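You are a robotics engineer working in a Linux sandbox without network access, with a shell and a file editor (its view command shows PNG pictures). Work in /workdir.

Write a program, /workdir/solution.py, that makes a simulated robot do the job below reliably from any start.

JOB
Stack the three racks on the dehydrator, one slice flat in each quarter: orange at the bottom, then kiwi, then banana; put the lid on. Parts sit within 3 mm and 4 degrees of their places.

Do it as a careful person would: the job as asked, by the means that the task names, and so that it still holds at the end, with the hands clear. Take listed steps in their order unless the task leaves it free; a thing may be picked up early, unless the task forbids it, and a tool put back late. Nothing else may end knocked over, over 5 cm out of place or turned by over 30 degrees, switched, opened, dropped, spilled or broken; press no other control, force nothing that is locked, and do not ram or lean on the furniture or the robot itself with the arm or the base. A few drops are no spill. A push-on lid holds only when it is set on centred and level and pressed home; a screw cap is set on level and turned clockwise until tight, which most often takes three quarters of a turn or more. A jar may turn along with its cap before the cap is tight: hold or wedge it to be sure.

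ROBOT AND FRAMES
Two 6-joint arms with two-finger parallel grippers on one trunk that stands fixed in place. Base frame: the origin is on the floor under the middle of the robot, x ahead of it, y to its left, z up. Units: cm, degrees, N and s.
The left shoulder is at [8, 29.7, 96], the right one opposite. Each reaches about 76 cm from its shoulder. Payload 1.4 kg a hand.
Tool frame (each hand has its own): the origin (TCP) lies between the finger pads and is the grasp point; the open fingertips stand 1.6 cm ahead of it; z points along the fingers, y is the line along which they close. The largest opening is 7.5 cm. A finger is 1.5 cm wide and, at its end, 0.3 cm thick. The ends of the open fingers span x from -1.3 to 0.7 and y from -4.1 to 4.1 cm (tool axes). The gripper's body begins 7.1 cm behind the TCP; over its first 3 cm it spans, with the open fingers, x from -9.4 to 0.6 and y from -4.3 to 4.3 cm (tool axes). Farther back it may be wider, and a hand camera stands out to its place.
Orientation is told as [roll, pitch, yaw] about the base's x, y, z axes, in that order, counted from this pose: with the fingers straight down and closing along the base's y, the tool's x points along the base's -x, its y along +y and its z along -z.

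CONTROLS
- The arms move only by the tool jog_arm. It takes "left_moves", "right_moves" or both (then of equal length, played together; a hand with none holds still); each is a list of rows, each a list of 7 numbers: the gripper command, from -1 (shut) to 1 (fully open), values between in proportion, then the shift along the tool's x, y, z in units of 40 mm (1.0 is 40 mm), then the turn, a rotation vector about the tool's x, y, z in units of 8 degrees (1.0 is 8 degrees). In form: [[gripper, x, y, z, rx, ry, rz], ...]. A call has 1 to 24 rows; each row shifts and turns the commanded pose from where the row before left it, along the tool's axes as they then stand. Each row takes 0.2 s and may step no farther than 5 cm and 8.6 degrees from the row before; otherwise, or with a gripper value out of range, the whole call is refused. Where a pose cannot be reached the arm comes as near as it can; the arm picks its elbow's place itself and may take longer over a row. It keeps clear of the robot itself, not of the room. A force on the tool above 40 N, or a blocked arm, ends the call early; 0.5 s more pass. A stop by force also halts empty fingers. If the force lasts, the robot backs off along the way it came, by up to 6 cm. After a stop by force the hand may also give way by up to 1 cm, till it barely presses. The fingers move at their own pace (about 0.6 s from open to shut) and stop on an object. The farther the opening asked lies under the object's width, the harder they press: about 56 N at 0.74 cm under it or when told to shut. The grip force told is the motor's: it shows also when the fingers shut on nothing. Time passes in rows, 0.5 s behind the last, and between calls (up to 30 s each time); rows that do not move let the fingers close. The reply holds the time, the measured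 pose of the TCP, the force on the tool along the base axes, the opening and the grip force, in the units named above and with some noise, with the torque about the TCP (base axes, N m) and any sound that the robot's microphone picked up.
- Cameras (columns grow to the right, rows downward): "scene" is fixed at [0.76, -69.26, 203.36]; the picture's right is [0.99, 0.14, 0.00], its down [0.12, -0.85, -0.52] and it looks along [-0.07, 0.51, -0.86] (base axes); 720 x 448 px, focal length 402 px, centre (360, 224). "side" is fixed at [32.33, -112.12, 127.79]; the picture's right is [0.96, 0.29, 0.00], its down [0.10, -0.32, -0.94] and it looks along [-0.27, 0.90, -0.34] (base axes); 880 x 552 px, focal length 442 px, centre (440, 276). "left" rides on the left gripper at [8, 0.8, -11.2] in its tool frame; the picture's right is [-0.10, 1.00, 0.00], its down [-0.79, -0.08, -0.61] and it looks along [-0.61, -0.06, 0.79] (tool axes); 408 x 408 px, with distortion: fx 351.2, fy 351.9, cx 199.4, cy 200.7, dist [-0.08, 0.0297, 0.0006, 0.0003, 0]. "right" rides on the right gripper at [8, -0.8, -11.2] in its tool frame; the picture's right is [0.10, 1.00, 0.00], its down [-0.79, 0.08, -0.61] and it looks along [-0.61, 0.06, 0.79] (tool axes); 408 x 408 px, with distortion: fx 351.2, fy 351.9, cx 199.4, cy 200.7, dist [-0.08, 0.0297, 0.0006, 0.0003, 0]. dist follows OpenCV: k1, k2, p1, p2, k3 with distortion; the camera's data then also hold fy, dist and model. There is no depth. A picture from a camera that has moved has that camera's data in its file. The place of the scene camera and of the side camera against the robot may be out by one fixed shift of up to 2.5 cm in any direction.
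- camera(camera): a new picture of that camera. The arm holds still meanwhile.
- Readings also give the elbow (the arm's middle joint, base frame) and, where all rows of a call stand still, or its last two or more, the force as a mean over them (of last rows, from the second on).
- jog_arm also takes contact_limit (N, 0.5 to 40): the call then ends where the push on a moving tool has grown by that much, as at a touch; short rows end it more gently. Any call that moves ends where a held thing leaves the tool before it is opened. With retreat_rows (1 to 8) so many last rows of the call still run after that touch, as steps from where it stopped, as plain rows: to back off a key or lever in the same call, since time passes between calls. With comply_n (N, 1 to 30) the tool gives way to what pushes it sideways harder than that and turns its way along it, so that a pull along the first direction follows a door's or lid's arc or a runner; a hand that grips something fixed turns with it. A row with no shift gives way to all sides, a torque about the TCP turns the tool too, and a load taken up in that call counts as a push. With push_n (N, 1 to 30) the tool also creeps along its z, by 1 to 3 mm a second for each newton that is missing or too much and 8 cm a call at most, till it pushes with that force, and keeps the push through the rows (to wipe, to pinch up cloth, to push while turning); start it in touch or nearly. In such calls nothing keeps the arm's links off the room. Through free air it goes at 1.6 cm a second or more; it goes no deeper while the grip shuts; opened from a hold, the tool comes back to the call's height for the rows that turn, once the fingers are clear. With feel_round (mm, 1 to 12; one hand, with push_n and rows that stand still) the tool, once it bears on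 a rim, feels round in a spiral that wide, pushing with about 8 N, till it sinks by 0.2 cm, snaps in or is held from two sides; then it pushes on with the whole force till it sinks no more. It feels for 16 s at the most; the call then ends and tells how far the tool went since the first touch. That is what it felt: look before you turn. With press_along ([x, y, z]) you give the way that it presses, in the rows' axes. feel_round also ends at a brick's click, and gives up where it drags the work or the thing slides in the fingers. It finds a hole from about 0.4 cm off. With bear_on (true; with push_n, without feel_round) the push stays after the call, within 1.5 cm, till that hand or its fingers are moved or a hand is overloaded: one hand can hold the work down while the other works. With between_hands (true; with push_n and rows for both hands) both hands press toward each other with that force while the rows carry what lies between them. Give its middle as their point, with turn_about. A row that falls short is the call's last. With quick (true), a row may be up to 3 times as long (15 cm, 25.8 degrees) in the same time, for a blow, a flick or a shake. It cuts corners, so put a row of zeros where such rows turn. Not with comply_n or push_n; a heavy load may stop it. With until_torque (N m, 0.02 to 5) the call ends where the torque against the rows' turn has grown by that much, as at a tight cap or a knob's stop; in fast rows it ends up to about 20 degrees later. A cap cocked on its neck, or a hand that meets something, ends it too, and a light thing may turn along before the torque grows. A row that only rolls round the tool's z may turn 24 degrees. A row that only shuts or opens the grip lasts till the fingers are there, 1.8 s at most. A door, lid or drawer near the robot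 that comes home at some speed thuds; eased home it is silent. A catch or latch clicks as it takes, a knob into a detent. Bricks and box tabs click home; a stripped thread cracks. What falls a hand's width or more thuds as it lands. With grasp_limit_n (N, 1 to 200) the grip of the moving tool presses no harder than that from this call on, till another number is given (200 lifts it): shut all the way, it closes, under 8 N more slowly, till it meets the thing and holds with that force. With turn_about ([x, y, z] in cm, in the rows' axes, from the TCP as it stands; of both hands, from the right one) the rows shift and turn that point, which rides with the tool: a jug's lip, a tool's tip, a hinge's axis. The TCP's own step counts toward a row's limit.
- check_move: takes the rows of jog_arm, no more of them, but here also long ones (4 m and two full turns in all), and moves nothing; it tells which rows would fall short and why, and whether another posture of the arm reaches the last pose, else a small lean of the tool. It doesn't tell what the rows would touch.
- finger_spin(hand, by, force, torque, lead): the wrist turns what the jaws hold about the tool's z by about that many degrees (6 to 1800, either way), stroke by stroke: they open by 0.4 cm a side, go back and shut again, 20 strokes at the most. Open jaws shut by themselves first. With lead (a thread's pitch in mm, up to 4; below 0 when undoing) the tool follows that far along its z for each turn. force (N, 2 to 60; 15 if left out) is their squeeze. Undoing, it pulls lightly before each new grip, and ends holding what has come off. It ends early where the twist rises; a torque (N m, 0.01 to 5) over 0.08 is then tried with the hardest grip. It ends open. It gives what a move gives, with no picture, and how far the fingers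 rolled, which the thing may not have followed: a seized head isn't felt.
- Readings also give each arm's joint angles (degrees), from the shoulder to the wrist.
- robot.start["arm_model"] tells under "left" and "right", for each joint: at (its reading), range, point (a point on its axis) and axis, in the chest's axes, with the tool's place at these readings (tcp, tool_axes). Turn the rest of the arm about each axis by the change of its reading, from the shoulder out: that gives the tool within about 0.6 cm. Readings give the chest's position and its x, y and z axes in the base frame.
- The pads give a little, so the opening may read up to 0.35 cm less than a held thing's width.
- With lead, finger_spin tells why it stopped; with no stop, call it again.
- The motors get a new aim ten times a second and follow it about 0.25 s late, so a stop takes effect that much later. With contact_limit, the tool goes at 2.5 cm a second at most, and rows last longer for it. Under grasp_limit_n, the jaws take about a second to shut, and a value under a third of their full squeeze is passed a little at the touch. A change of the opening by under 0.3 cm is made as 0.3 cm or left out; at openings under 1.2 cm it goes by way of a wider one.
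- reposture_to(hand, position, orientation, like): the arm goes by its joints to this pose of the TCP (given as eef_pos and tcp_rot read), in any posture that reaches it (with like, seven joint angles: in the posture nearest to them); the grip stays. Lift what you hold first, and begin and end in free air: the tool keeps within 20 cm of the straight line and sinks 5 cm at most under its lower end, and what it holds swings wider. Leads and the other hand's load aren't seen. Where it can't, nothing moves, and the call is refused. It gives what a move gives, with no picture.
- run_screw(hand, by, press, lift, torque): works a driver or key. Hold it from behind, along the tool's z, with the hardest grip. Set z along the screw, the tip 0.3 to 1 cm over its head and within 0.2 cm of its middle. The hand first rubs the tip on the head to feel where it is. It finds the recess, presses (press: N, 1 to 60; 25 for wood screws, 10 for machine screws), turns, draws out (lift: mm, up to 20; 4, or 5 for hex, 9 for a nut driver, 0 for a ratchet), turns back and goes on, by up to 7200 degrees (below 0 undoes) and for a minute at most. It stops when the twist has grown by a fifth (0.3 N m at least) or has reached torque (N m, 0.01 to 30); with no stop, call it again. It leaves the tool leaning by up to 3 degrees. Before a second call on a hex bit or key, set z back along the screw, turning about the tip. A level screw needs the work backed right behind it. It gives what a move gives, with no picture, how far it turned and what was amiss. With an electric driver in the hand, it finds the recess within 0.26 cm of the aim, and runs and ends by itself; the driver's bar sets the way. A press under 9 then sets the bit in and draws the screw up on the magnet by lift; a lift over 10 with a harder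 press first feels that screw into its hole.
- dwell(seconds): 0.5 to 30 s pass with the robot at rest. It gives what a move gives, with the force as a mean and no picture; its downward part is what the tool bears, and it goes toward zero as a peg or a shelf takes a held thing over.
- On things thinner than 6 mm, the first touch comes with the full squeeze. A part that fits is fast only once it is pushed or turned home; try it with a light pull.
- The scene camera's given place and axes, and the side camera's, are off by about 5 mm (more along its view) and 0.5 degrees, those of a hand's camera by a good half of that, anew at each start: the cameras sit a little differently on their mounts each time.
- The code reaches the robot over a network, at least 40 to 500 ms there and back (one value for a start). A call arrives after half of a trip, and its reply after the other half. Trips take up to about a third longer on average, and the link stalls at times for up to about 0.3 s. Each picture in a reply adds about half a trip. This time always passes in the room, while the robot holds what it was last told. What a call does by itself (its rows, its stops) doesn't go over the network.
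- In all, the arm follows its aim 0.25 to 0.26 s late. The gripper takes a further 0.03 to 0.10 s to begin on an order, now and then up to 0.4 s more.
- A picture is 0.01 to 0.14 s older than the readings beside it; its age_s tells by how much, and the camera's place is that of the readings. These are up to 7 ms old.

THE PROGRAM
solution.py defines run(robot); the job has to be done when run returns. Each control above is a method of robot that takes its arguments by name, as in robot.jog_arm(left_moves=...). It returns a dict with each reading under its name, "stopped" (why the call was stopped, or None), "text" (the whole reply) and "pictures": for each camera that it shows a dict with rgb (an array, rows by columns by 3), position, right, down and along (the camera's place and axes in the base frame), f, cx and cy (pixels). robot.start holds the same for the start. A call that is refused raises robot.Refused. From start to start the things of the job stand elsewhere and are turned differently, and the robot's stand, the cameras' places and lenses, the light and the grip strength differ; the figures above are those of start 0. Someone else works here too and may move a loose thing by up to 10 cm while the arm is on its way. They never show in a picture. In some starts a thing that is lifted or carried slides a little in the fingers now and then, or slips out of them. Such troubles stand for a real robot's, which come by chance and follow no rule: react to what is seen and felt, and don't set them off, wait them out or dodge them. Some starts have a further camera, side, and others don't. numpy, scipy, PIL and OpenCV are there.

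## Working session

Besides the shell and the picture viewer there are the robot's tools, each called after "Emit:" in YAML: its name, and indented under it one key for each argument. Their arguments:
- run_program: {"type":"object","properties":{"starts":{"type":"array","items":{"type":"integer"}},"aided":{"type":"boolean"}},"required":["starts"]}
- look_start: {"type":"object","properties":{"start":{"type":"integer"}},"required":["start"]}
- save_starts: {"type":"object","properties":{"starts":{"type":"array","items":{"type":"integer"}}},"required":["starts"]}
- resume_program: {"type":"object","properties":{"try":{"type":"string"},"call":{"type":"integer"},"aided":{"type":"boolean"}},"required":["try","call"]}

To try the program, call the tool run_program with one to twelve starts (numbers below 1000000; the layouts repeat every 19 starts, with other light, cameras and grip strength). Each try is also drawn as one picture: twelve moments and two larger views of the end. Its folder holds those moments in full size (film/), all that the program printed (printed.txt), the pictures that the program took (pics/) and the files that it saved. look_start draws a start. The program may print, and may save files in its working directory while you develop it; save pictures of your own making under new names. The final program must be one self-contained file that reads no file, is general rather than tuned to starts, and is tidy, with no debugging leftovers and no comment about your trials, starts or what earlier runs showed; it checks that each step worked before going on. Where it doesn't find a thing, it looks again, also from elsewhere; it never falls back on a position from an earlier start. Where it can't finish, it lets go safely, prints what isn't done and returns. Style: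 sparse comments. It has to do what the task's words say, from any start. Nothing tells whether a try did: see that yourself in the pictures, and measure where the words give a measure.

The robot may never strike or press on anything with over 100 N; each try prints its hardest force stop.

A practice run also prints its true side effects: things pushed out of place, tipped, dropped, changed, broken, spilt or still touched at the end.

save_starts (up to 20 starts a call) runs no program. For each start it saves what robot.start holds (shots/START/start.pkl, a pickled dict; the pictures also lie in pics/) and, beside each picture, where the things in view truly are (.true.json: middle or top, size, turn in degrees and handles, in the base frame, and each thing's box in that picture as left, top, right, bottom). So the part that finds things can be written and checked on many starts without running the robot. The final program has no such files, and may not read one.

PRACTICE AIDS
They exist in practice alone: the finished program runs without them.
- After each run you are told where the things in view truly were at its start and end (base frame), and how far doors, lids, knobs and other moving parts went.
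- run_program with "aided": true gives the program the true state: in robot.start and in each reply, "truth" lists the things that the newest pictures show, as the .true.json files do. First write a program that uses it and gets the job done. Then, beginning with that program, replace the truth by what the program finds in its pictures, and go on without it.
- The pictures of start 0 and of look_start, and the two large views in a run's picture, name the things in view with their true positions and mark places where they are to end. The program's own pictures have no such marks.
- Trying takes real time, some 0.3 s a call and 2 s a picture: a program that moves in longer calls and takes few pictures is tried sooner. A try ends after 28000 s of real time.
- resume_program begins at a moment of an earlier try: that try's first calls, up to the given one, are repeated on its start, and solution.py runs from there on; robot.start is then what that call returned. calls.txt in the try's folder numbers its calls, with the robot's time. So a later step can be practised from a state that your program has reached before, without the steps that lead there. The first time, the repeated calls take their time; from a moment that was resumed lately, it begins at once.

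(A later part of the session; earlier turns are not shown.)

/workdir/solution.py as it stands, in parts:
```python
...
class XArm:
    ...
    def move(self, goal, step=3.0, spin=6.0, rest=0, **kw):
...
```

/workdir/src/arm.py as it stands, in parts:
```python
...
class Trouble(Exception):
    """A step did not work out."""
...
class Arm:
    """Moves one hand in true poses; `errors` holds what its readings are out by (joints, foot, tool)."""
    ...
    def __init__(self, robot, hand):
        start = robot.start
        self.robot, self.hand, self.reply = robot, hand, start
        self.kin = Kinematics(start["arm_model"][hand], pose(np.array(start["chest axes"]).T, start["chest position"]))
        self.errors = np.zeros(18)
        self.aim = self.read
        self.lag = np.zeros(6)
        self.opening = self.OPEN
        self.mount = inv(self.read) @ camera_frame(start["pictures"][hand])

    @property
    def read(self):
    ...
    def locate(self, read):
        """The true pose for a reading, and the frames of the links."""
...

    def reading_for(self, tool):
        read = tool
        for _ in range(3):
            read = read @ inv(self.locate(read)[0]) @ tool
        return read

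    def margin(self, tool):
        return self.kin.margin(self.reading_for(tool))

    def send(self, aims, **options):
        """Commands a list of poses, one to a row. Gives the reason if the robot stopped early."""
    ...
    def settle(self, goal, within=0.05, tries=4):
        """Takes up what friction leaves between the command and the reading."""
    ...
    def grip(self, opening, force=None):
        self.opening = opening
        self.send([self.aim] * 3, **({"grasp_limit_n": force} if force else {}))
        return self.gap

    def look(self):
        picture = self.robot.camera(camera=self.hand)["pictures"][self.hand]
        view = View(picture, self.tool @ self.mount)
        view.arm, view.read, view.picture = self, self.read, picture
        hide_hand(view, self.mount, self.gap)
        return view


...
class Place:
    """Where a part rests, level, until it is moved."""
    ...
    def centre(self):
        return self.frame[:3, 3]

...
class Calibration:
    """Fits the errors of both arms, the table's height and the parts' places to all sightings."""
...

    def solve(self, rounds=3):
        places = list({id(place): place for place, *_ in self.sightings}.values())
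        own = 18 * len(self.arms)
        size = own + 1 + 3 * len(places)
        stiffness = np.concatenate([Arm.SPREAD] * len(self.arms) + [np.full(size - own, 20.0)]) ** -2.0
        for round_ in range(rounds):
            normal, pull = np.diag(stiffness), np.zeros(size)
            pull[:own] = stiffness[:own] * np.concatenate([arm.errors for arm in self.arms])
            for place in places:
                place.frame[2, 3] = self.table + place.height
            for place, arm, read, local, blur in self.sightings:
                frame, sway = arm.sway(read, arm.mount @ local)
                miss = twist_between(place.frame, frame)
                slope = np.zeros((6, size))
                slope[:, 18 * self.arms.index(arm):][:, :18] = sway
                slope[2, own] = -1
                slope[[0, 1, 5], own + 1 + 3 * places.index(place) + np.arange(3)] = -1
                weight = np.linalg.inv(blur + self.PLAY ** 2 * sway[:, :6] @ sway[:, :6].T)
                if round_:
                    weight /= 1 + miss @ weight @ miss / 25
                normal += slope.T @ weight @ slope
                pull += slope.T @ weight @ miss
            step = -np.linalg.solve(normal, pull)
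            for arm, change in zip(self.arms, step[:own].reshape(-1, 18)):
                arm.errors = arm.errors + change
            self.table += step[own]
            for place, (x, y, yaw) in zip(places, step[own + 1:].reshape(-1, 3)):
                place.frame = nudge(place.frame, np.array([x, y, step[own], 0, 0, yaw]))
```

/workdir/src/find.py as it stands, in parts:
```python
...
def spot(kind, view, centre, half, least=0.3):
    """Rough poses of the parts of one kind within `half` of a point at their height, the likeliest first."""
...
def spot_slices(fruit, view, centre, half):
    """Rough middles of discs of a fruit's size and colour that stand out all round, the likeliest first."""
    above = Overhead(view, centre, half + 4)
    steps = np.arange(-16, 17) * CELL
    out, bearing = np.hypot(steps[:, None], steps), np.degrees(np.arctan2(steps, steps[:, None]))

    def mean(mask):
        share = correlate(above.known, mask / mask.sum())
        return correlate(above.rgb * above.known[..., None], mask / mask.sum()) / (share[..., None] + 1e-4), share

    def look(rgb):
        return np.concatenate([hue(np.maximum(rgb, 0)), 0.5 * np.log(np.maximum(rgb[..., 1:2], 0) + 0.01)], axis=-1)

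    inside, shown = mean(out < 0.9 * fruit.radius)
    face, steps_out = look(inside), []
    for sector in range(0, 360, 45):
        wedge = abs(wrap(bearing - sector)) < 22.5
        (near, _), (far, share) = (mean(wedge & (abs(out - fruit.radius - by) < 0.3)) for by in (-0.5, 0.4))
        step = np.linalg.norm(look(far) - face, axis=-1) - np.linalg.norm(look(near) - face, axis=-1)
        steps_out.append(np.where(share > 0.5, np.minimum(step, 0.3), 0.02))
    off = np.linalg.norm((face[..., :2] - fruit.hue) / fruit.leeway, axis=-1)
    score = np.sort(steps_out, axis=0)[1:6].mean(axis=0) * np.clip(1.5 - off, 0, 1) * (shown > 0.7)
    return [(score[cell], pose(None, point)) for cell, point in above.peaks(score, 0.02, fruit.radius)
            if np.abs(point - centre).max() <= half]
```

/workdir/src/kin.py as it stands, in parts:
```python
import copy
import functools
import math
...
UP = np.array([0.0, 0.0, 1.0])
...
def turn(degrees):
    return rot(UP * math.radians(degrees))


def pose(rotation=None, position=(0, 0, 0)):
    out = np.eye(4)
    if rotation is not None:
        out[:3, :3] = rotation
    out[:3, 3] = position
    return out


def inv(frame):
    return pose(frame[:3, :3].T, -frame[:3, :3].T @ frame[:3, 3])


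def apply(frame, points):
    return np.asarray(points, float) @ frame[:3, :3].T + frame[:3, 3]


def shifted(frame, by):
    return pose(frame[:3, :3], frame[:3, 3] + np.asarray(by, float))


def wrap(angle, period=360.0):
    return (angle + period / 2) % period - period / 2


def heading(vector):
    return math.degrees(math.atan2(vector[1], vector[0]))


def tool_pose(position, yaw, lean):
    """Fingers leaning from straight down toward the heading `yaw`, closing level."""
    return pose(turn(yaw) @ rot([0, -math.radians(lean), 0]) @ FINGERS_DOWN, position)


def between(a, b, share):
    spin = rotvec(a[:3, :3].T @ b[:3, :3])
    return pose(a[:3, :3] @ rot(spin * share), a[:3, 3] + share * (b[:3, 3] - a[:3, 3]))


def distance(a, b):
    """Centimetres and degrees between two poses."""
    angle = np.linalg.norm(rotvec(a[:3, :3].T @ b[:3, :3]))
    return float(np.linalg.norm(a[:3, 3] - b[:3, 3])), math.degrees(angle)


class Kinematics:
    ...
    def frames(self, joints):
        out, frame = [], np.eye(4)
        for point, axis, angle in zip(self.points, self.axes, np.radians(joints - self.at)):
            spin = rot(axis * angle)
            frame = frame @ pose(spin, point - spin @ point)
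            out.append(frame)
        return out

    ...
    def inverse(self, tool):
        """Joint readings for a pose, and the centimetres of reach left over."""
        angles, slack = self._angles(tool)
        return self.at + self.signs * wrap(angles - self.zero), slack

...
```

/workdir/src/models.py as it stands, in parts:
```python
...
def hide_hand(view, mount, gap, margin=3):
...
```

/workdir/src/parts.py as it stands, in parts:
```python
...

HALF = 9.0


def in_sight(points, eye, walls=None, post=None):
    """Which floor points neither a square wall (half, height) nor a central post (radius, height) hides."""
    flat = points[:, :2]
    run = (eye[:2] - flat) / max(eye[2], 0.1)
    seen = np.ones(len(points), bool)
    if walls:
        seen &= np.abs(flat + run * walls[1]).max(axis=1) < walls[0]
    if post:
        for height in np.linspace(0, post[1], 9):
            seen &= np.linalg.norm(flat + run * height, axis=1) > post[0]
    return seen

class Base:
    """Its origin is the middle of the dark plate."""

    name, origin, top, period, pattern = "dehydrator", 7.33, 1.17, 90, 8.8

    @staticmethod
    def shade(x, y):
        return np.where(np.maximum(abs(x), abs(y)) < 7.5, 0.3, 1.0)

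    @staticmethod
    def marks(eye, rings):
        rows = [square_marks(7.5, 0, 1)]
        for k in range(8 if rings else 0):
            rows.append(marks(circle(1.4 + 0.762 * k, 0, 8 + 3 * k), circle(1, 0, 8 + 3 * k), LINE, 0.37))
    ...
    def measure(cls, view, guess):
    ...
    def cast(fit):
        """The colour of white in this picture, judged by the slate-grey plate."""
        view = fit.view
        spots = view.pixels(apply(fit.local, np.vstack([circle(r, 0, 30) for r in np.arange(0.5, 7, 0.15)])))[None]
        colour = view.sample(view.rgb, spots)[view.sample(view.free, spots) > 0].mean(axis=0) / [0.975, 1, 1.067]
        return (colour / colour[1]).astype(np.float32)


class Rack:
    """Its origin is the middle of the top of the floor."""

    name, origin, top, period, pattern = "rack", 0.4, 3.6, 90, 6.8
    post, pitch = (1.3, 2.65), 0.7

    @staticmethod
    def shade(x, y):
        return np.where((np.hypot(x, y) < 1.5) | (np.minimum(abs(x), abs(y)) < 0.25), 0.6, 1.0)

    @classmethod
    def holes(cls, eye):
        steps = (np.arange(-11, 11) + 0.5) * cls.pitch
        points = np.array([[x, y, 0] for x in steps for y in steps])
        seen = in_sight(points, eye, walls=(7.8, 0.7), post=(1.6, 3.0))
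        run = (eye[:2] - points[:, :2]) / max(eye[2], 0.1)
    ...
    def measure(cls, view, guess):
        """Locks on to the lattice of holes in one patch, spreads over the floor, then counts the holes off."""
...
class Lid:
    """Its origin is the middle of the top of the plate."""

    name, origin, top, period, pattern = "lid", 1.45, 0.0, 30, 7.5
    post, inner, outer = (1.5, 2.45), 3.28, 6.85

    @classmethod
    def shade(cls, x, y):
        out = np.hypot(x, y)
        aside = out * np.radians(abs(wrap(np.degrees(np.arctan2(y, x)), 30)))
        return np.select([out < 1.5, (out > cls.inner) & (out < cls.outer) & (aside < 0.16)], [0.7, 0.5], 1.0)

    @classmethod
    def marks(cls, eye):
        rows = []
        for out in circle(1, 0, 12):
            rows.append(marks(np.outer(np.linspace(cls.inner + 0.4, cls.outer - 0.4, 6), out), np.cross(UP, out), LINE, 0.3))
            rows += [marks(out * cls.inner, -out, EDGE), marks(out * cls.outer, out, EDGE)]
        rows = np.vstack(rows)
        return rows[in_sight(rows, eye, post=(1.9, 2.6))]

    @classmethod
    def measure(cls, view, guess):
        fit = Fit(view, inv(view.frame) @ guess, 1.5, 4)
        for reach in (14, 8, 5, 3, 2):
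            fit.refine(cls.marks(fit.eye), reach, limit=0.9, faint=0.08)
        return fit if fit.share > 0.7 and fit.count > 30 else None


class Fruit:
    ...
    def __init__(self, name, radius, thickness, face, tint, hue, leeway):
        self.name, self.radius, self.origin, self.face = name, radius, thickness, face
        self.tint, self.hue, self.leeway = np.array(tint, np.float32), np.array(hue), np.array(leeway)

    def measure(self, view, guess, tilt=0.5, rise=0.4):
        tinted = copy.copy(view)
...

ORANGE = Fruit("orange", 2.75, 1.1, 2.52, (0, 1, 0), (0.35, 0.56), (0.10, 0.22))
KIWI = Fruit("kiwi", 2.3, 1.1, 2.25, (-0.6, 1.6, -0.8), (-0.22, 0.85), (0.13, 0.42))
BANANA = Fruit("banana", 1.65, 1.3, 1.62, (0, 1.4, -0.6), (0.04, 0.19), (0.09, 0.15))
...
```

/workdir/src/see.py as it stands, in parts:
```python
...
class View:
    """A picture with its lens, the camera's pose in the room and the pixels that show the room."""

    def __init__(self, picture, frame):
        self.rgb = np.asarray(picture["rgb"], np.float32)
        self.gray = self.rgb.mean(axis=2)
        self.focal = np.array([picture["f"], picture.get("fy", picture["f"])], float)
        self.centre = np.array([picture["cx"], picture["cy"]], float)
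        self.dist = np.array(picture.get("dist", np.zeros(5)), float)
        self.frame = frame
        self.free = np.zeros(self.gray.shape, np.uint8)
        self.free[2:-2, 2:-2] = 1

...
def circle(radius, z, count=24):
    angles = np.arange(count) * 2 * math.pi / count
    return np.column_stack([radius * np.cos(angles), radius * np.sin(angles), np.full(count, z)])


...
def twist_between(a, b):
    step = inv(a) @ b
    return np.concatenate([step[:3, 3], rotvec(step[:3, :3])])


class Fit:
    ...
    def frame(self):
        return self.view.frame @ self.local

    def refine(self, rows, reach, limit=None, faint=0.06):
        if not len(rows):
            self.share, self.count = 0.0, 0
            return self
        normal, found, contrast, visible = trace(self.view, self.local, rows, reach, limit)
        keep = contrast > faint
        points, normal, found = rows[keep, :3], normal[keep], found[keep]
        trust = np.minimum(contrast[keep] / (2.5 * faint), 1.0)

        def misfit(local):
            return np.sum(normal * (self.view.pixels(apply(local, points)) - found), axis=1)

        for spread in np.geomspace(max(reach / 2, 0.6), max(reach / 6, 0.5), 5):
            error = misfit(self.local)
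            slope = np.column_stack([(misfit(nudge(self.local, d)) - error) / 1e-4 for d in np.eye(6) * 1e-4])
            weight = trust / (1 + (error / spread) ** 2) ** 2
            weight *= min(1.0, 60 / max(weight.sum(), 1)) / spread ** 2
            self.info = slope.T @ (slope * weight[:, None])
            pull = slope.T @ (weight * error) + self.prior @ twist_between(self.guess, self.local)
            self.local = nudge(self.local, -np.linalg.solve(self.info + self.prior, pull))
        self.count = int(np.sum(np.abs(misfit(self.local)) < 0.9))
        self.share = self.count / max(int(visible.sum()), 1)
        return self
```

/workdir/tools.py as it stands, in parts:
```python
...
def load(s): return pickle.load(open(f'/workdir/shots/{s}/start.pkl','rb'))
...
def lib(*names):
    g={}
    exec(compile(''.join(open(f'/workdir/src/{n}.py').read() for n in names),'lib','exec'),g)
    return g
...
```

View /workdir/v/g.png

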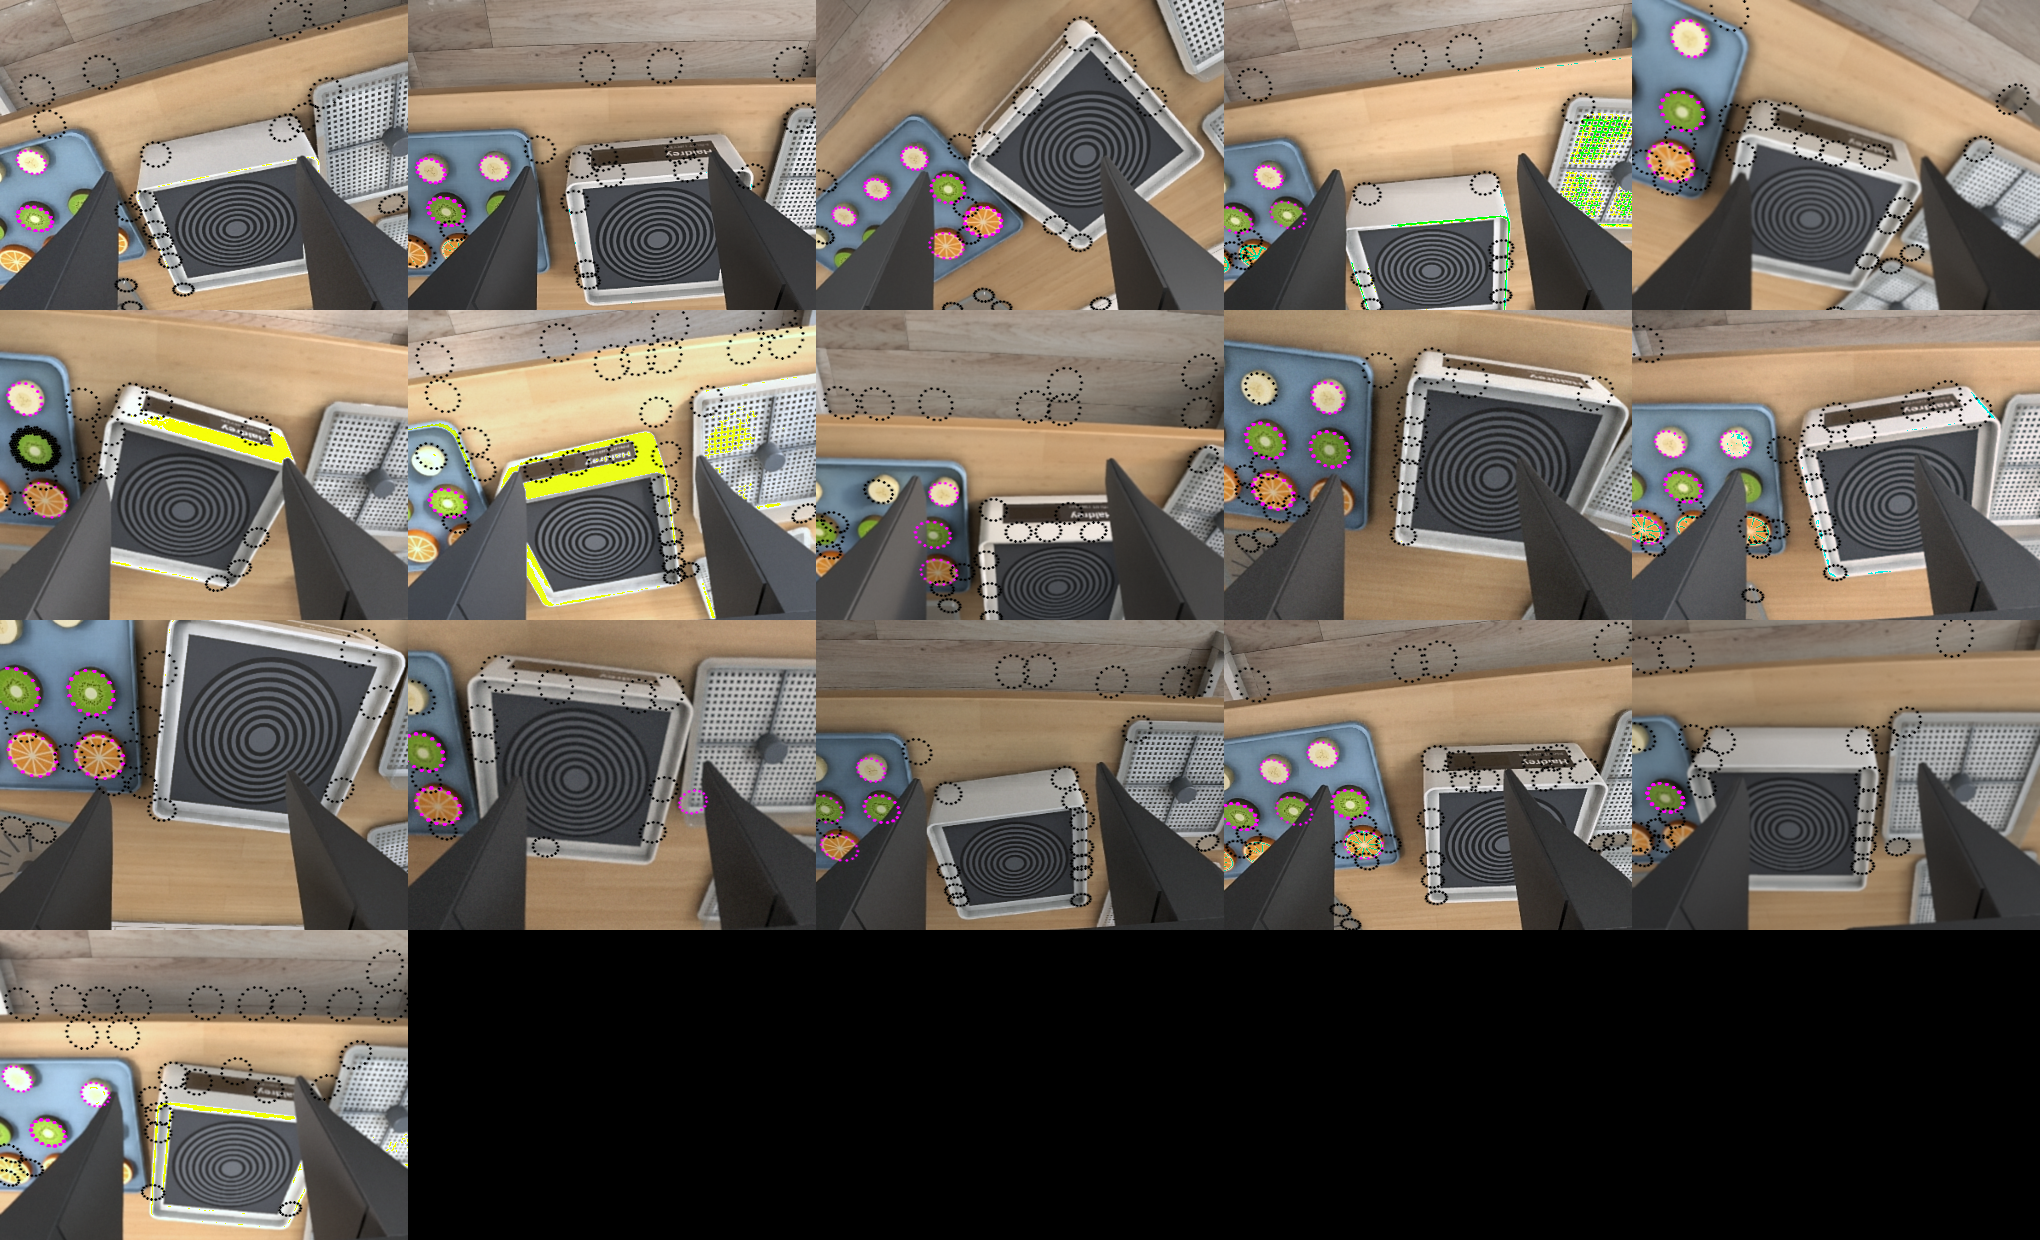

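```bash
cd /workdir && python - <<'E'
s=open('src/parts.py').read()
s=s.replace('2.75, 1.1, 2.52','2.75, 1.1, 2.63').replace('2.3, 1.1, 2.25','2.3, 1.1, 2.19')
s=s.replace('''HALF = 9.0

''','''HALF = 9.0


def block(half_x, half_y, top, x=0.0, y=0.0, radius=0.0, floor=False):
    """An upright solid with a rounded rectangle for its outline. The fingertips may come close to a floor."""
    return [x, y, half_x, half_y, radius, top, floor]


def fence(half_x, half_y, thickness, top):
    t = thickness / 2
    return [solid for s in (-1, 1) for solid in (block(t, half_y, top, x=s * (half_x - t)),
                                                  block(half_x, t, top, y=s * (half_y - t)))]

''',1)
s=s.replace('''"dehydrator", 7.33, 1.17, 90, 8.8
''','''"dehydrator", 7.33, 1.17, 90, 8.8
    solids = [block(HALF, HALF, 0, floor=True), *fence(HALF, HALF, 0.4, top)]
''')
s=s.replace('''    post, pitch = (1.3, 2.65), 0.7
''','''    post, pitch = (1.3, 2.65), 0.7
    solids = [block(HALF, HALF, 0, floor=True), *fence(HALF, HALF, 0.4, top), *fence(HALF, HALF, 0.9, 0.6),
              block(HALF, 0.13, 0.4), block(0.13, HALF, 0.4), block(0, 0, post[1], radius=post[0])]
''')
s=s.replace('''    post, inner, outer = (1.5, 2.45), 3.28, 6.85
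''','''    post, inner, outer = (1.5, 2.45), 3.28, 6.85
    solids = [block(HALF, HALF, 0, floor=True), block(0, 0, post[1], radius=post[0])]
''')
s=s.replace('''np.array(hue), np.array(leeway)
''','''np.array(hue), np.array(leeway)
        self.solids = [block(0, 0, 0, radius=radius)]
''')
open('src/parts.py','w').write(s)
s=open('src/find.py').read()
s=s.replace("np.minimum(step, 0.3)","0.5 * np.tanh(2 * step)")
open('src/find.py','w').write(s)
s=open('src/arm.py').read()
s=s.replace('''        self.opening = self.OPEN
''','''        self.opening = self.OPEN
        self.cast = np.ones(3, np.float32)
        self.load = np.zeros((0, 4))
''')
s=s.replace('''    def look(self):
        picture = self.robot.camera(camera=self.hand)["pictures"][self.hand]
        view = View(picture, self.tool @ self.mount)
        view.arm, view.read, view.picture = self, self.read, picture
        hide_hand(view, self.mount, self.gap)
        return view
''','''    def shoot(self):
        return self.robot.camera(camera=self.hand)["pictures"][self.hand], self.read, self.gap

    def view(self, picture, read, gap):
        view = View(picture, self.locate(read)[0] @ self.mount, self.cast)
        view.arm, view.read = self, read
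        hide_hand(view, self.mount, gap)
        return view

    def look(self):
        return self.view(*self.shoot())
''')
s=s.replace('''    def reading_for(self, tool):
        read = tool
        for _ in range(3):''','''    def reading_for(self, tool, rounds=3):
        read = tool
        for _ in range(rounds):''').replace("self.kin.margin(self.reading_for(tool))","self.kin.margin(self.reading_for(tool, 1))")
s=s.replace('''    def solve(self, rounds=3):''','''    def release(self, place):
        """Keeps the sightings of a part that leaves its place."""
        former = copy.deepcopy(place, {id(place.kind): place.kind})
        self.sightings = [(former if seen is place else seen, *rest) for seen, *rest in self.sightings]

    def solve(self, rounds=2):''')
open('src/arm.py','w').write(s)
s=open('src/see.py').read()
s=s.replace('''    def __init__(self, picture, frame):
        self.rgb = np.asarray(picture["rgb"], np.float32)''','''    def __init__(self, picture, frame, cast=1):
        self.rgb = np.asarray(picture["rgb"], np.float32) / cast''')
open('src/see.py','w').write(s)
E
python - <<'E'
import sys; sys.path.insert(0,'/workdir')
from tools import *
globals().update(lib('kin','see','models','parts','find','arm'))
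class R: start=load(0)
a=Arm(R,'left'); print(a.kin.wrist, a.kin.upper,a.kin.fore,a.kin.link,a.kin.shoulder_out); print(a.kin.points); print(a.kin.range); print(a.kin.home)
E
```

```text
[ -4.4    0.   -16.63] 26.400526509901276 25.23197574507395 7.401147853627889 1.9969977466186593
[[  6.    29.99  91.9 ]
 [  7.98  29.73  95.99]
 [  8.72  29.64 122.38]
 [ 33.74  26.45 123.07]
 [ 37.62  25.96 115.65]
 [ 33.68  26.45 112.14]]
[[-148.  173.]
 [ -88.  118.]
 [   2.  175.]
 [ -88.   88.]
 [   2.  178.]
 [-118.  118.]]
[[-1.    0.   -0.01 29.21]
 [ 0.    1.   -0.   26.41]
 [ 0.01 -0.   -1.   99.06]
 [ 0.    0.    0.    1.  ]]
```

```bash
cd /workdir && cat > src/room.py <<'E'


# ---------------------------------------------------------------- keeping clear of things

PAD = np.array([0.1, 0.0, 1.25])
FINGER_SECTIONS = np.array([[1.6, -0.42, 0.3], [-0.95, -2.2, 0.74], [-4.1, -4.8, 2.1], [-6.15, -9.4, 3.0]])
HAND = np.array([[8.7, 0, -12.1, 1.9], *[[x, 0, -12.1, 0.8] for x in (0, 1.5, 3, 4.5, 6)],
                 *[[x, y, -7.7, 1.6] for x in (-1, -4.4, -7.8) for y in np.linspace(-4.5, 4.5, 5)],
                 *[[-4.4, 0, z, 3.8] for z in (-11, -14)], [-4.4, 0, -16.6, 5.0]])


def fingers(gap):
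    depths = np.array([1.6, 1.2, 0.8, 0.3, -0.3, -0.95, -1.6, -2.2, -2.8, -3.4, -4.1, -4.8, -5.5, -6.15])
    back, thick = (np.interp(-depths, -FINGER_SECTIONS[:, 0], FINGER_SECTIONS[:, k]) for k in (1, 2))
    return np.vstack([np.column_stack([x + 0 * depths, side * (gap / 2 + y + 0 * depths), depths, 0 * depths])
                      for x in (0.65, back) for y in (0, thick) for side in (-1, 1)])


def grasp_pose(point, yaw, lean):
    """The pads round an upright line, with the lowest corner of the fingers level with a point on it."""
    tool = tool_pose((0, 0, 0), yaw, lean)
    lowest = apply(tool, FINGER_BACK[:2])[:, 2].min()
    return shifted(tool, point - np.array([*apply(tool, PAD)[:2], lowest]))


def backed(tool, by):
    return tool @ pose(None, [0, 0, -by])


def shell(kind):
    """Balls round the underside of a carried part, in its own axes."""
    if isinstance(kind, Fruit):
        return np.column_stack([circle(kind.radius, -kind.origin, 12), np.zeros(12)])
    steps = np.linspace(-HALF, HALF, 9)
    return np.array([[x, y, -kind.origin, 0] for x in steps for y in steps])


class Room:
    """Everything that stands on the table, as upright solids."""

    def __init__(self, places, table):
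        self.table = table
        rows = [[*apply(place.frame, [x, y, top]), *place.frame[:2, 0], half_x, half_y, radius, floor]
                for place in places for x, y, half_x, half_y, radius, top, floor in place.kind.solids]
        self.solids = np.array([[0, 0, table, 1, 0, 500, 500, 0, True], *rows], float)

    def distances(self, points):
        x, y, top, cos, sin, half_x, half_y, radius, _ = self.solids.T
        dx, dy = points[:, :1] - x, points[:, 1:2] - y
        u, v = abs(dx * cos + dy * sin) - half_x, abs(dy * cos - dx * sin) - half_y
        aside = np.hypot(np.maximum(u, 0), np.maximum(v, 0)) + np.minimum(np.maximum(u, v), 0) - radius
        above = points[:, 2:] - top
        return np.hypot(np.maximum(aside, 0), np.maximum(above, 0)) + np.minimum(np.maximum(aside, above), 0)

    def clearance(self, arm, tool, gap=None, load=None):
        """The least distance from a hand, its forearm and its load to anything."""
        near = np.vstack([fingers(arm.gap if gap is None else gap), arm.load if load is None else load])
        links = arm.kin.frames(arm.kin.inverse(tool)[0])
        forearm = np.linspace(apply(links[2], arm.kin.points[3]), apply(links[2], arm.kin.points[2]), 6)
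        balls = np.vstack([apply(tool, HAND[:, :3]), forearm])
        radii = np.concatenate([HAND[:, 3], np.full(6, 5.0)])
        return min((self.distances(apply(tool, near[:, :3])) + self.solids[:, -1]).min(),
                   (self.distances(balls).min(axis=1) - radii).min())

    def route(self, arm, goal):
        """Poses that lead up, round the shoulder and down to a goal, no higher than need be."""
        start, foot = arm.tool, arm.kin.foot * [1, 1, 0]
        floor = [min(2.0, self.clearance(arm, end) - 0.2) for end in (start, goal)]
        reach = min(0.3, arm.margin(start) - 0.2, arm.margin(goal) - 0.2)

        def drawn_in(tool):
            for _ in range(25):
                if arm.margin(tool) >= reach:
                    break
                tool = shifted(tool, turn(heading(tool[:3, 3] - foot)) @ [-0.7, 0, 0])
            return tool

        def line(a, b):
            count = math.ceil(distance(a, b)[0] / 2)
            return [between(a, b, (k + 1) / count) for k in range(count)]

        def arc(a, b):
            swivels = [heading(end[:3, 3] - foot) for end in (a, b)]
            a, b = (pose(turn(-swivel)) @ shifted(end, -foot) for end, swivel in zip((a, b), swivels))
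            sweep = wrap(swivels[1] - swivels[0])
            far, angle = distance(a, b)
            count = math.ceil(max(math.hypot(far, math.radians(sweep) * max(a[0, 3], b[0, 3])) / 2.8, (angle + abs(sweep)) / 6.5, 1))
            return [drawn_in(pose(turn(swivels[0] + sweep * share), foot) @ between(a, b, share))
                    for share in np.arange(1, count + 1) / count]

        for height in self.table + np.arange(0, 40, 2.0):
            if 0 < height - self.table and height <= min(start[2, 3], goal[2, 3]):
                continue
            tops = [drawn_in(shifted(end, UP * max(height - end[2, 3], 0))) for end in (start, goal)]
            legs = line(start, tops[0]), arc(*tops), line(tops[1], goal)
            needs = floor[0], 2.0, floor[1]
            if all(self.clearance(arm, tool) >= min(need, max(floor) + 1.5) and arm.margin(tool) >= reach - 0.3
                   for leg, need in zip(legs, needs) for tool in leg):
                return [tool for leg in legs for tool in leg]
        raise Trouble(f"the {arm.hand} arm has no free way")

    def viewpoints(self, arm, point, away, row=16.0, turned=0.0, slant=0.0):
        """Free poses from which the hand's camera has a point that far off, the steepest first."""
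        ray = apply(arm.mount, away * np.array([0, -math.sin(math.radians(row)), math.cos(math.radians(row))]))
        radial, found = heading(point - arm.kin.foot), []
        for lean in range(-15, 50, 5):
            for yaw in (0, -15, 15, -30, 30):
                for stretch in (1.0, 0.85, 1.2, 1.45):
                    tool = tool_pose((0, 0, 0), radial + turned + yaw, lean)
                    eye = arm.mount[:3, 3]
                    cost = abs(lean - slant) + 0.4 * abs(yaw) + 60 * abs(stretch - 1)
                    found.append((cost, shifted(tool, point - apply(tool, eye + stretch * (ray - eye)))))
        for _, tool in sorted(found, key=lambda entry: entry[0]):
            if arm.margin(tool) > 1 and self.clearance(arm, tool) > 2.5:
                yield tool
E
cat > src/job0.py <<'E'


# ---------------------------------------------------------------- knowing where things are

class Table:
    """What the robot knows about the table, and the looking that keeps it up to date."""

    def __init__(self, robot):
        self.left, self.right = self.arms = [Arm(robot, hand) for hand in ("left", "right")]
        self.calibration = Calibration(self.arms, 74.0)
        self.stack, self.loose, self.fixed = [], [], []
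        self.shots = {arm: [(robot.start["pictures"][arm.hand], arm.read, arm.gap)] for arm in self.arms}
        for arm in self.arms:
            arm.given_mount = arm.mount
            self.find_mount(arm)

    @property
    def height(self):
        return self.calibration.table

    def room(self, *without):
        return Room([place for place in self.stack + self.loose + self.fixed if place not in without], self.height)

    def find_mount(self, arm):
        pictures = [picture for picture, _, gap in self.shots[arm] if gap > Arm.OPEN - 0.1]
        mount, share = find_mount(pictures, arm.given_mount, Arm.OPEN)
        note("mount", arm.hand, share, mount[:3, 3] - arm.given_mount[:3, 3])
        if share > 0.4:
            arm.mount = mount

    def go(self, arm, goal, *without, rest=1):
        arm.lag = np.zeros(6)
        stopped = arm.move(*self.room(*without).route(arm, goal), step=3.2, rest=rest)
        if stopped:
            arm.move(shifted(arm.tool, 2 * UP))
            raise Trouble(f"the {arm.hand} arm met something ({stopped})")

    def approach_view(self, arm, point, away, skip=0, **how):
        for tool in itertools.islice(self.room().viewpoints(arm, point, away, **how), skip, skip + 5):
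            try:
                self.room().route(arm, tool)
            except Trouble:
                continue
            self.go(arm, tool, rest=2)
            return
        raise Trouble(f"the {arm.hand} camera finds no view")

    def sight(self, place, view, within=3.0):
        """Measures a part near where it is thought to be."""
        kind = place.kind
        guesses = [place.frame] + [frame for _, frame in spot(kind, view, place.centre, within)[:3]]
        for guess in guesses:
            fit = kind.measure(view, guess)
            if fit and abs(fit.frame[2, 3] - place.centre[2]) < 2.5:
                spin = wrap(heading(fit.frame[:3, 0]) - place.yaw, 90) - heading(fit.frame[:3, 0]) + place.yaw
                return fit.turned(spin)
        return None

    def learn(self, place, fit):
        self.calibration.add(place, fit)
        self.calibration.solve()

    def calibrate(self, arm):
        base = self.stack[0]
        for away, turned, slant in ((27, 0, 0), (22, 35, 10), (30, -35, 20), (20, 0, 25)):
            self.approach_view(arm, base.centre, away, row=10, turned=turned, slant=slant)
            self.shots[arm].append(arm.shoot())
            fit = self.sight(base, arm.view(*self.shots[arm][-1]))
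            if fit:
                note("base", arm.hand, fit.share, fit.count, twist_between(base.frame, fit.frame))
                arm.cast = arm.cast * Base.cast(fit)
                self.learn(base, fit)
        self.find_mount(arm)
        self.calibration.solve()
E
python - <<'E'
s=open('/workdir/src/see.py').read()
s=s.replace('''    def refine(self, rows''','''    def turned(self, degrees):
        """The same fit, told for the part turned about its upright."""
        spin = np.kron(np.eye(2), turn(degrees))
        self.local, self.info = self.local @ pose(turn(degrees)), spin.T @ self.info @ spin
        return self

    def refine(self, rows''')
open('/workdir/src/see.py','w').write(s)
E
sed -i 's/^import functools$/import functools\nimport itertools/' src/kin.py
cat > src/dbg.py <<'E'


import pickle
LOG = []
CLOCK = [0.0, 0]
np.set_printoptions(precision=2, suppress=True, linewidth=200)

def note(*a):
    out = []
    for x in a:
        if isinstance(x, np.ndarray) and x.shape == (6,): x = np.concatenate([x[:3] * 10, np.degrees(x[3:])]).round(1)
        out.append('%.2f' % x if isinstance(x, (float, np.floating)) else str(x))
    open('notes.txt', 'a').write('[%d %.0f] ' % (CLOCK[1], CLOCK[0]) + ' '.join(out) + '\n')

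class Spy:
    def __init__(self, robot):
        self.r = robot; self.start = robot.start; self.Refused = robot.Refused; LOG.append(('start', {}, robot.start))
    def __getattr__(self, name):
        def call(**kw):
            r = getattr(self.r, name)(**kw); CLOCK[1] += 1; CLOCK[0] = r.get('time', CLOCK[0]); LOG.append((name, kw, r))
            if r.get('stopped'): note('STOP', r['stopped'])
            if name == 'camera': note('pic', sum(1 for l in LOG if l[0] == 'camera') - 1, kw['camera'])
            return r
        return call

def dump():
    pickle.dump(LOG, open('log.pkl', 'wb'))
def told(name):
    return [(t['centre'], t['yaw'], t['tilt'], t['foot_top_z']) for t in LOG[-1][2].get('truth', []) if name in t['name']]
E
cat > src/exp3.py <<'E'

def run(robot):
    robot = Spy(robot)
    try:
        exp(robot)
    finally:
        dump()

def exp(robot):
    T = Table(robot); L, R = T.arms
    tr = robot.start['truth']
    def mk(kind, t): return Place(kind, pose(turn(wrap(t['yaw'], 90)), [*t['centre'][:2], 74 + kind.origin]))
    T.stack = [mk(Base, t) for t in tr if 'base' in t['name']][:1]; base = T.stack[0]
    T.loose = sorted([mk(Rack, t) for t in tr if 'rack' in t['name']], key=lambda p: np.linalg.norm(p.centre - L.kin.foot))
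    note('base truth', [t for t in tr if 'base' in t['name']][0])
    T.calibrate(L)
    for rack in T.loose:
        T.approach_view(L, rack.centre, 25, row=10); fit = T.sight(rack, L.look()); note('rack', fit.share, twist_between(rack.frame, fit.frame)); T.learn(rack, fit)
    def state(tag):
        note(tag, 'tool', L.tool[:3, 3], 'aim-read', twist_between(L.read, L.aim), 'F', L.reply['left_ft_force'], 'gap', L.gap, L.reply['left_grasp_force'])
    rack = T.loose[0]; lean = 20
    def pick(rack):
        yaw = heading(rack.centre - L.kin.foot)
        L.grip(5.5)
        g = grasp_pose(rack.centre + 0.6 * UP, yaw, lean)
        T.go(L, backed(g, 6)); fit = T.sight(rack, L.look()); note('hover', fit.share, twist_between(rack.frame, fit.frame), told('rack'))
        g = grasp_pose(fit.frame[:3, 3] + 0.6 * UP, yaw, lean)
        L.move(backed(g, 2), rest=1); state('pre'); L.settle(backed(g, 2)); state('settled'); L.move(g, step=1, rest=1); state('down'); L.settle(g); state('settled')
        L.grip(0, 30); state('gripped')
        held = inv(L.tool) @ fit.frame
        L.move(shifted(g, 3 * UP), step=1, rest=2); state('lifted')
        v = L.look(); fit = Rack.measure(v, L.tool @ held); note('held', fit.share, fit.count, twist_between(held, L.mount @ fit.local), 'est', fit.frame[:3, 3], told('rack'))
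        return L.mount @ fit.local
    held = pick(rack); T.calibration.release(rack); T.loose.remove(rack)
    for off in ([0, 0], [0.15, 0], [0, 0.3], [-0.45, 0]):
        L.load = np.column_stack([apply(held, shell(Rack)[:, :3]), np.zeros(81)])
        want = heading(base.centre - L.kin.foot) - heading(L.tool[:3, 1]) + 90 + heading((L.tool @ held)[:3, 0])
        seat = base.frame @ pose(turn(want - base.yaw - wrap(want - base.yaw, 90)), [*off, 0.4])
        goal = seat @ inv(held)
        T.go(L, shifted(goal, 4 * UP)); L.move(shifted(goal, 1.8 * UP), step=1, rest=1); L.settle(shifted(goal, 1.8 * UP)); state('above')
        v = L.look(); fit = Rack.measure(v, L.tool @ held); note('above', twist_between(seat, fit.frame), told('rack'))
        st = L.move(shifted(goal, -0.6 * UP), step=0.25, rest=1, contact_limit=6); state('touch'); note(L.reply['text'][:600])
        L.send([L.aim] * 3); state('rest')
        v = L.look(); fit = Rack.measure(v, L.tool @ held); note('down', twist_between(seat, fit.frame), 'slid', twist_between(held, L.mount @ fit.local), told('rack'))
        L.grip(5.5); state('opened'); L.load = np.zeros((0, 4)); L.move(shifted(L.tool, 6 * UP), step=2)
        rack = Place(Rack, seat, height=Base.origin + 0.4)
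        T.approach_view(L, rack.centre, 24, row=10); fit = T.sight(rack, L.look()); note('RESULT', off, twist_between(seat, fit.frame), told('rack'), told('base'))
        rack.frame = Place(Rack, fit.frame).frame
        if off[0] < 0: break
        held = pick(rack)
    T.go(L, tool_pose((35, 12, 103), -40, 40), rest=2)
    for goal in (tool_pose((40, -30, 100), 60, 30), tool_pose((55, -15, 100), 100, 45)):
        R.move(goal, rest=2); R.shoot()
    robot.camera(camera='scene')
E
cat > build.sh <<'E'
#!/bin/bash
cd /workdir/src; cat $(for n in "$@"; do echo $n.py; done) > ../solution.py; python -m py_compile ../solution.py && wc -l ../solution.py
E
chmod +x build.sh; ./build.sh kin see models parts find arm room job0 dbg exp3
```

```text
1103 ../solution.py
```

Emit:
run_program:
  starts: [1]
  aided: true

```text
start 1: the program ran to its end; ended at 199 s after 137 calls; force stops 0; side effects: none; picture: runs/006_start1/film.png
truly, at the start (base frame, cm): dehydrator base middle [50.6, 27.7, 78.2], turned -89.0 degrees; drying rack middle [48.6, 51.5, 76.0], turned -94.0 degrees; orange slice middle [56.1, 9.2, 75.0], turned 87.0 degrees; orange slice middle [55.8, 1.8, 75.0], turned 137.0 degrees; orange slice middle [55.4, -5.6, 75.0], turned -173.0 degrees; orange slice middle [55.0, -13.0, 75.0], turned -123.0 degrees; drying rack middle [72.8, 58.5, 76.0], turned -177.0 degrees; kiwi slice middle [49.1, 9.6, 75.0], turned 87.0 degrees; kiwi slice middle [48.8, 2.2, 75.0], turned 137.0 degrees; kiwi slice middle [48.4, -5.2, 75.0], turned -173.0 degrees; kiwi slice middle [48.0, -12.6, 75.0], turned -123.0 degrees; drying rack middle [49.1, 74.2, 76.0], turned -15.0 degrees; banana slice middle [43.2, 9.9, 75.1], turned 87.0 degrees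; banana slice middle [42.8, 2.5, 75.1], turned 137.0 degrees; banana slice middle [42.4, -4.9, 75.1], turned -173.0 degrees; banana slice middle [42.0, -12.3, 75.1], turned -123.0 degrees
truly, at the end (base frame, cm): dehydrator base middle [50.6, 27.7, 78.2], turned -89.0 degrees; drying rack middle [50.6, 27.8, 83.8], turned -89.0 degrees; orange slice middle [56.1, 9.2, 75.0], turned 87.0 degrees; orange slice middle [55.8, 1.8, 75.0], turned 137.0 degrees; orange slice middle [55.4, -5.6, 75.0], turned -173.0 degrees; orange slice middle [55.0, -13.0, 75.0], turned -123.0 degrees; drying rack middle [72.8, 58.5, 76.0], turned -177.0 degrees; kiwi slice middle [49.1, 9.6, 75.0], turned 87.0 degrees; kiwi slice middle [48.8, 2.2, 75.0], turned 137.0 degrees; kiwi slice middle [48.4, -5.2, 75.0], turned -173.0 degrees; kiwi slice middle [48.0, -12.6, 75.0], turned -123.0 degrees; drying rack middle [49.1, 74.2, 76.0], turned -15.0 degrees; banana slice middle [43.2, 9.9, 75.1], turned 87.0 degrees; banana slice middle [42.8, 2.5, 75.1], turned 137.0 degrees; banana slice middle [42.4, -4.9, 75.1], turned -173.0 degrees; banana slice middle [42.0, -12.3, 75.1], turned -123.0 degrees
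```

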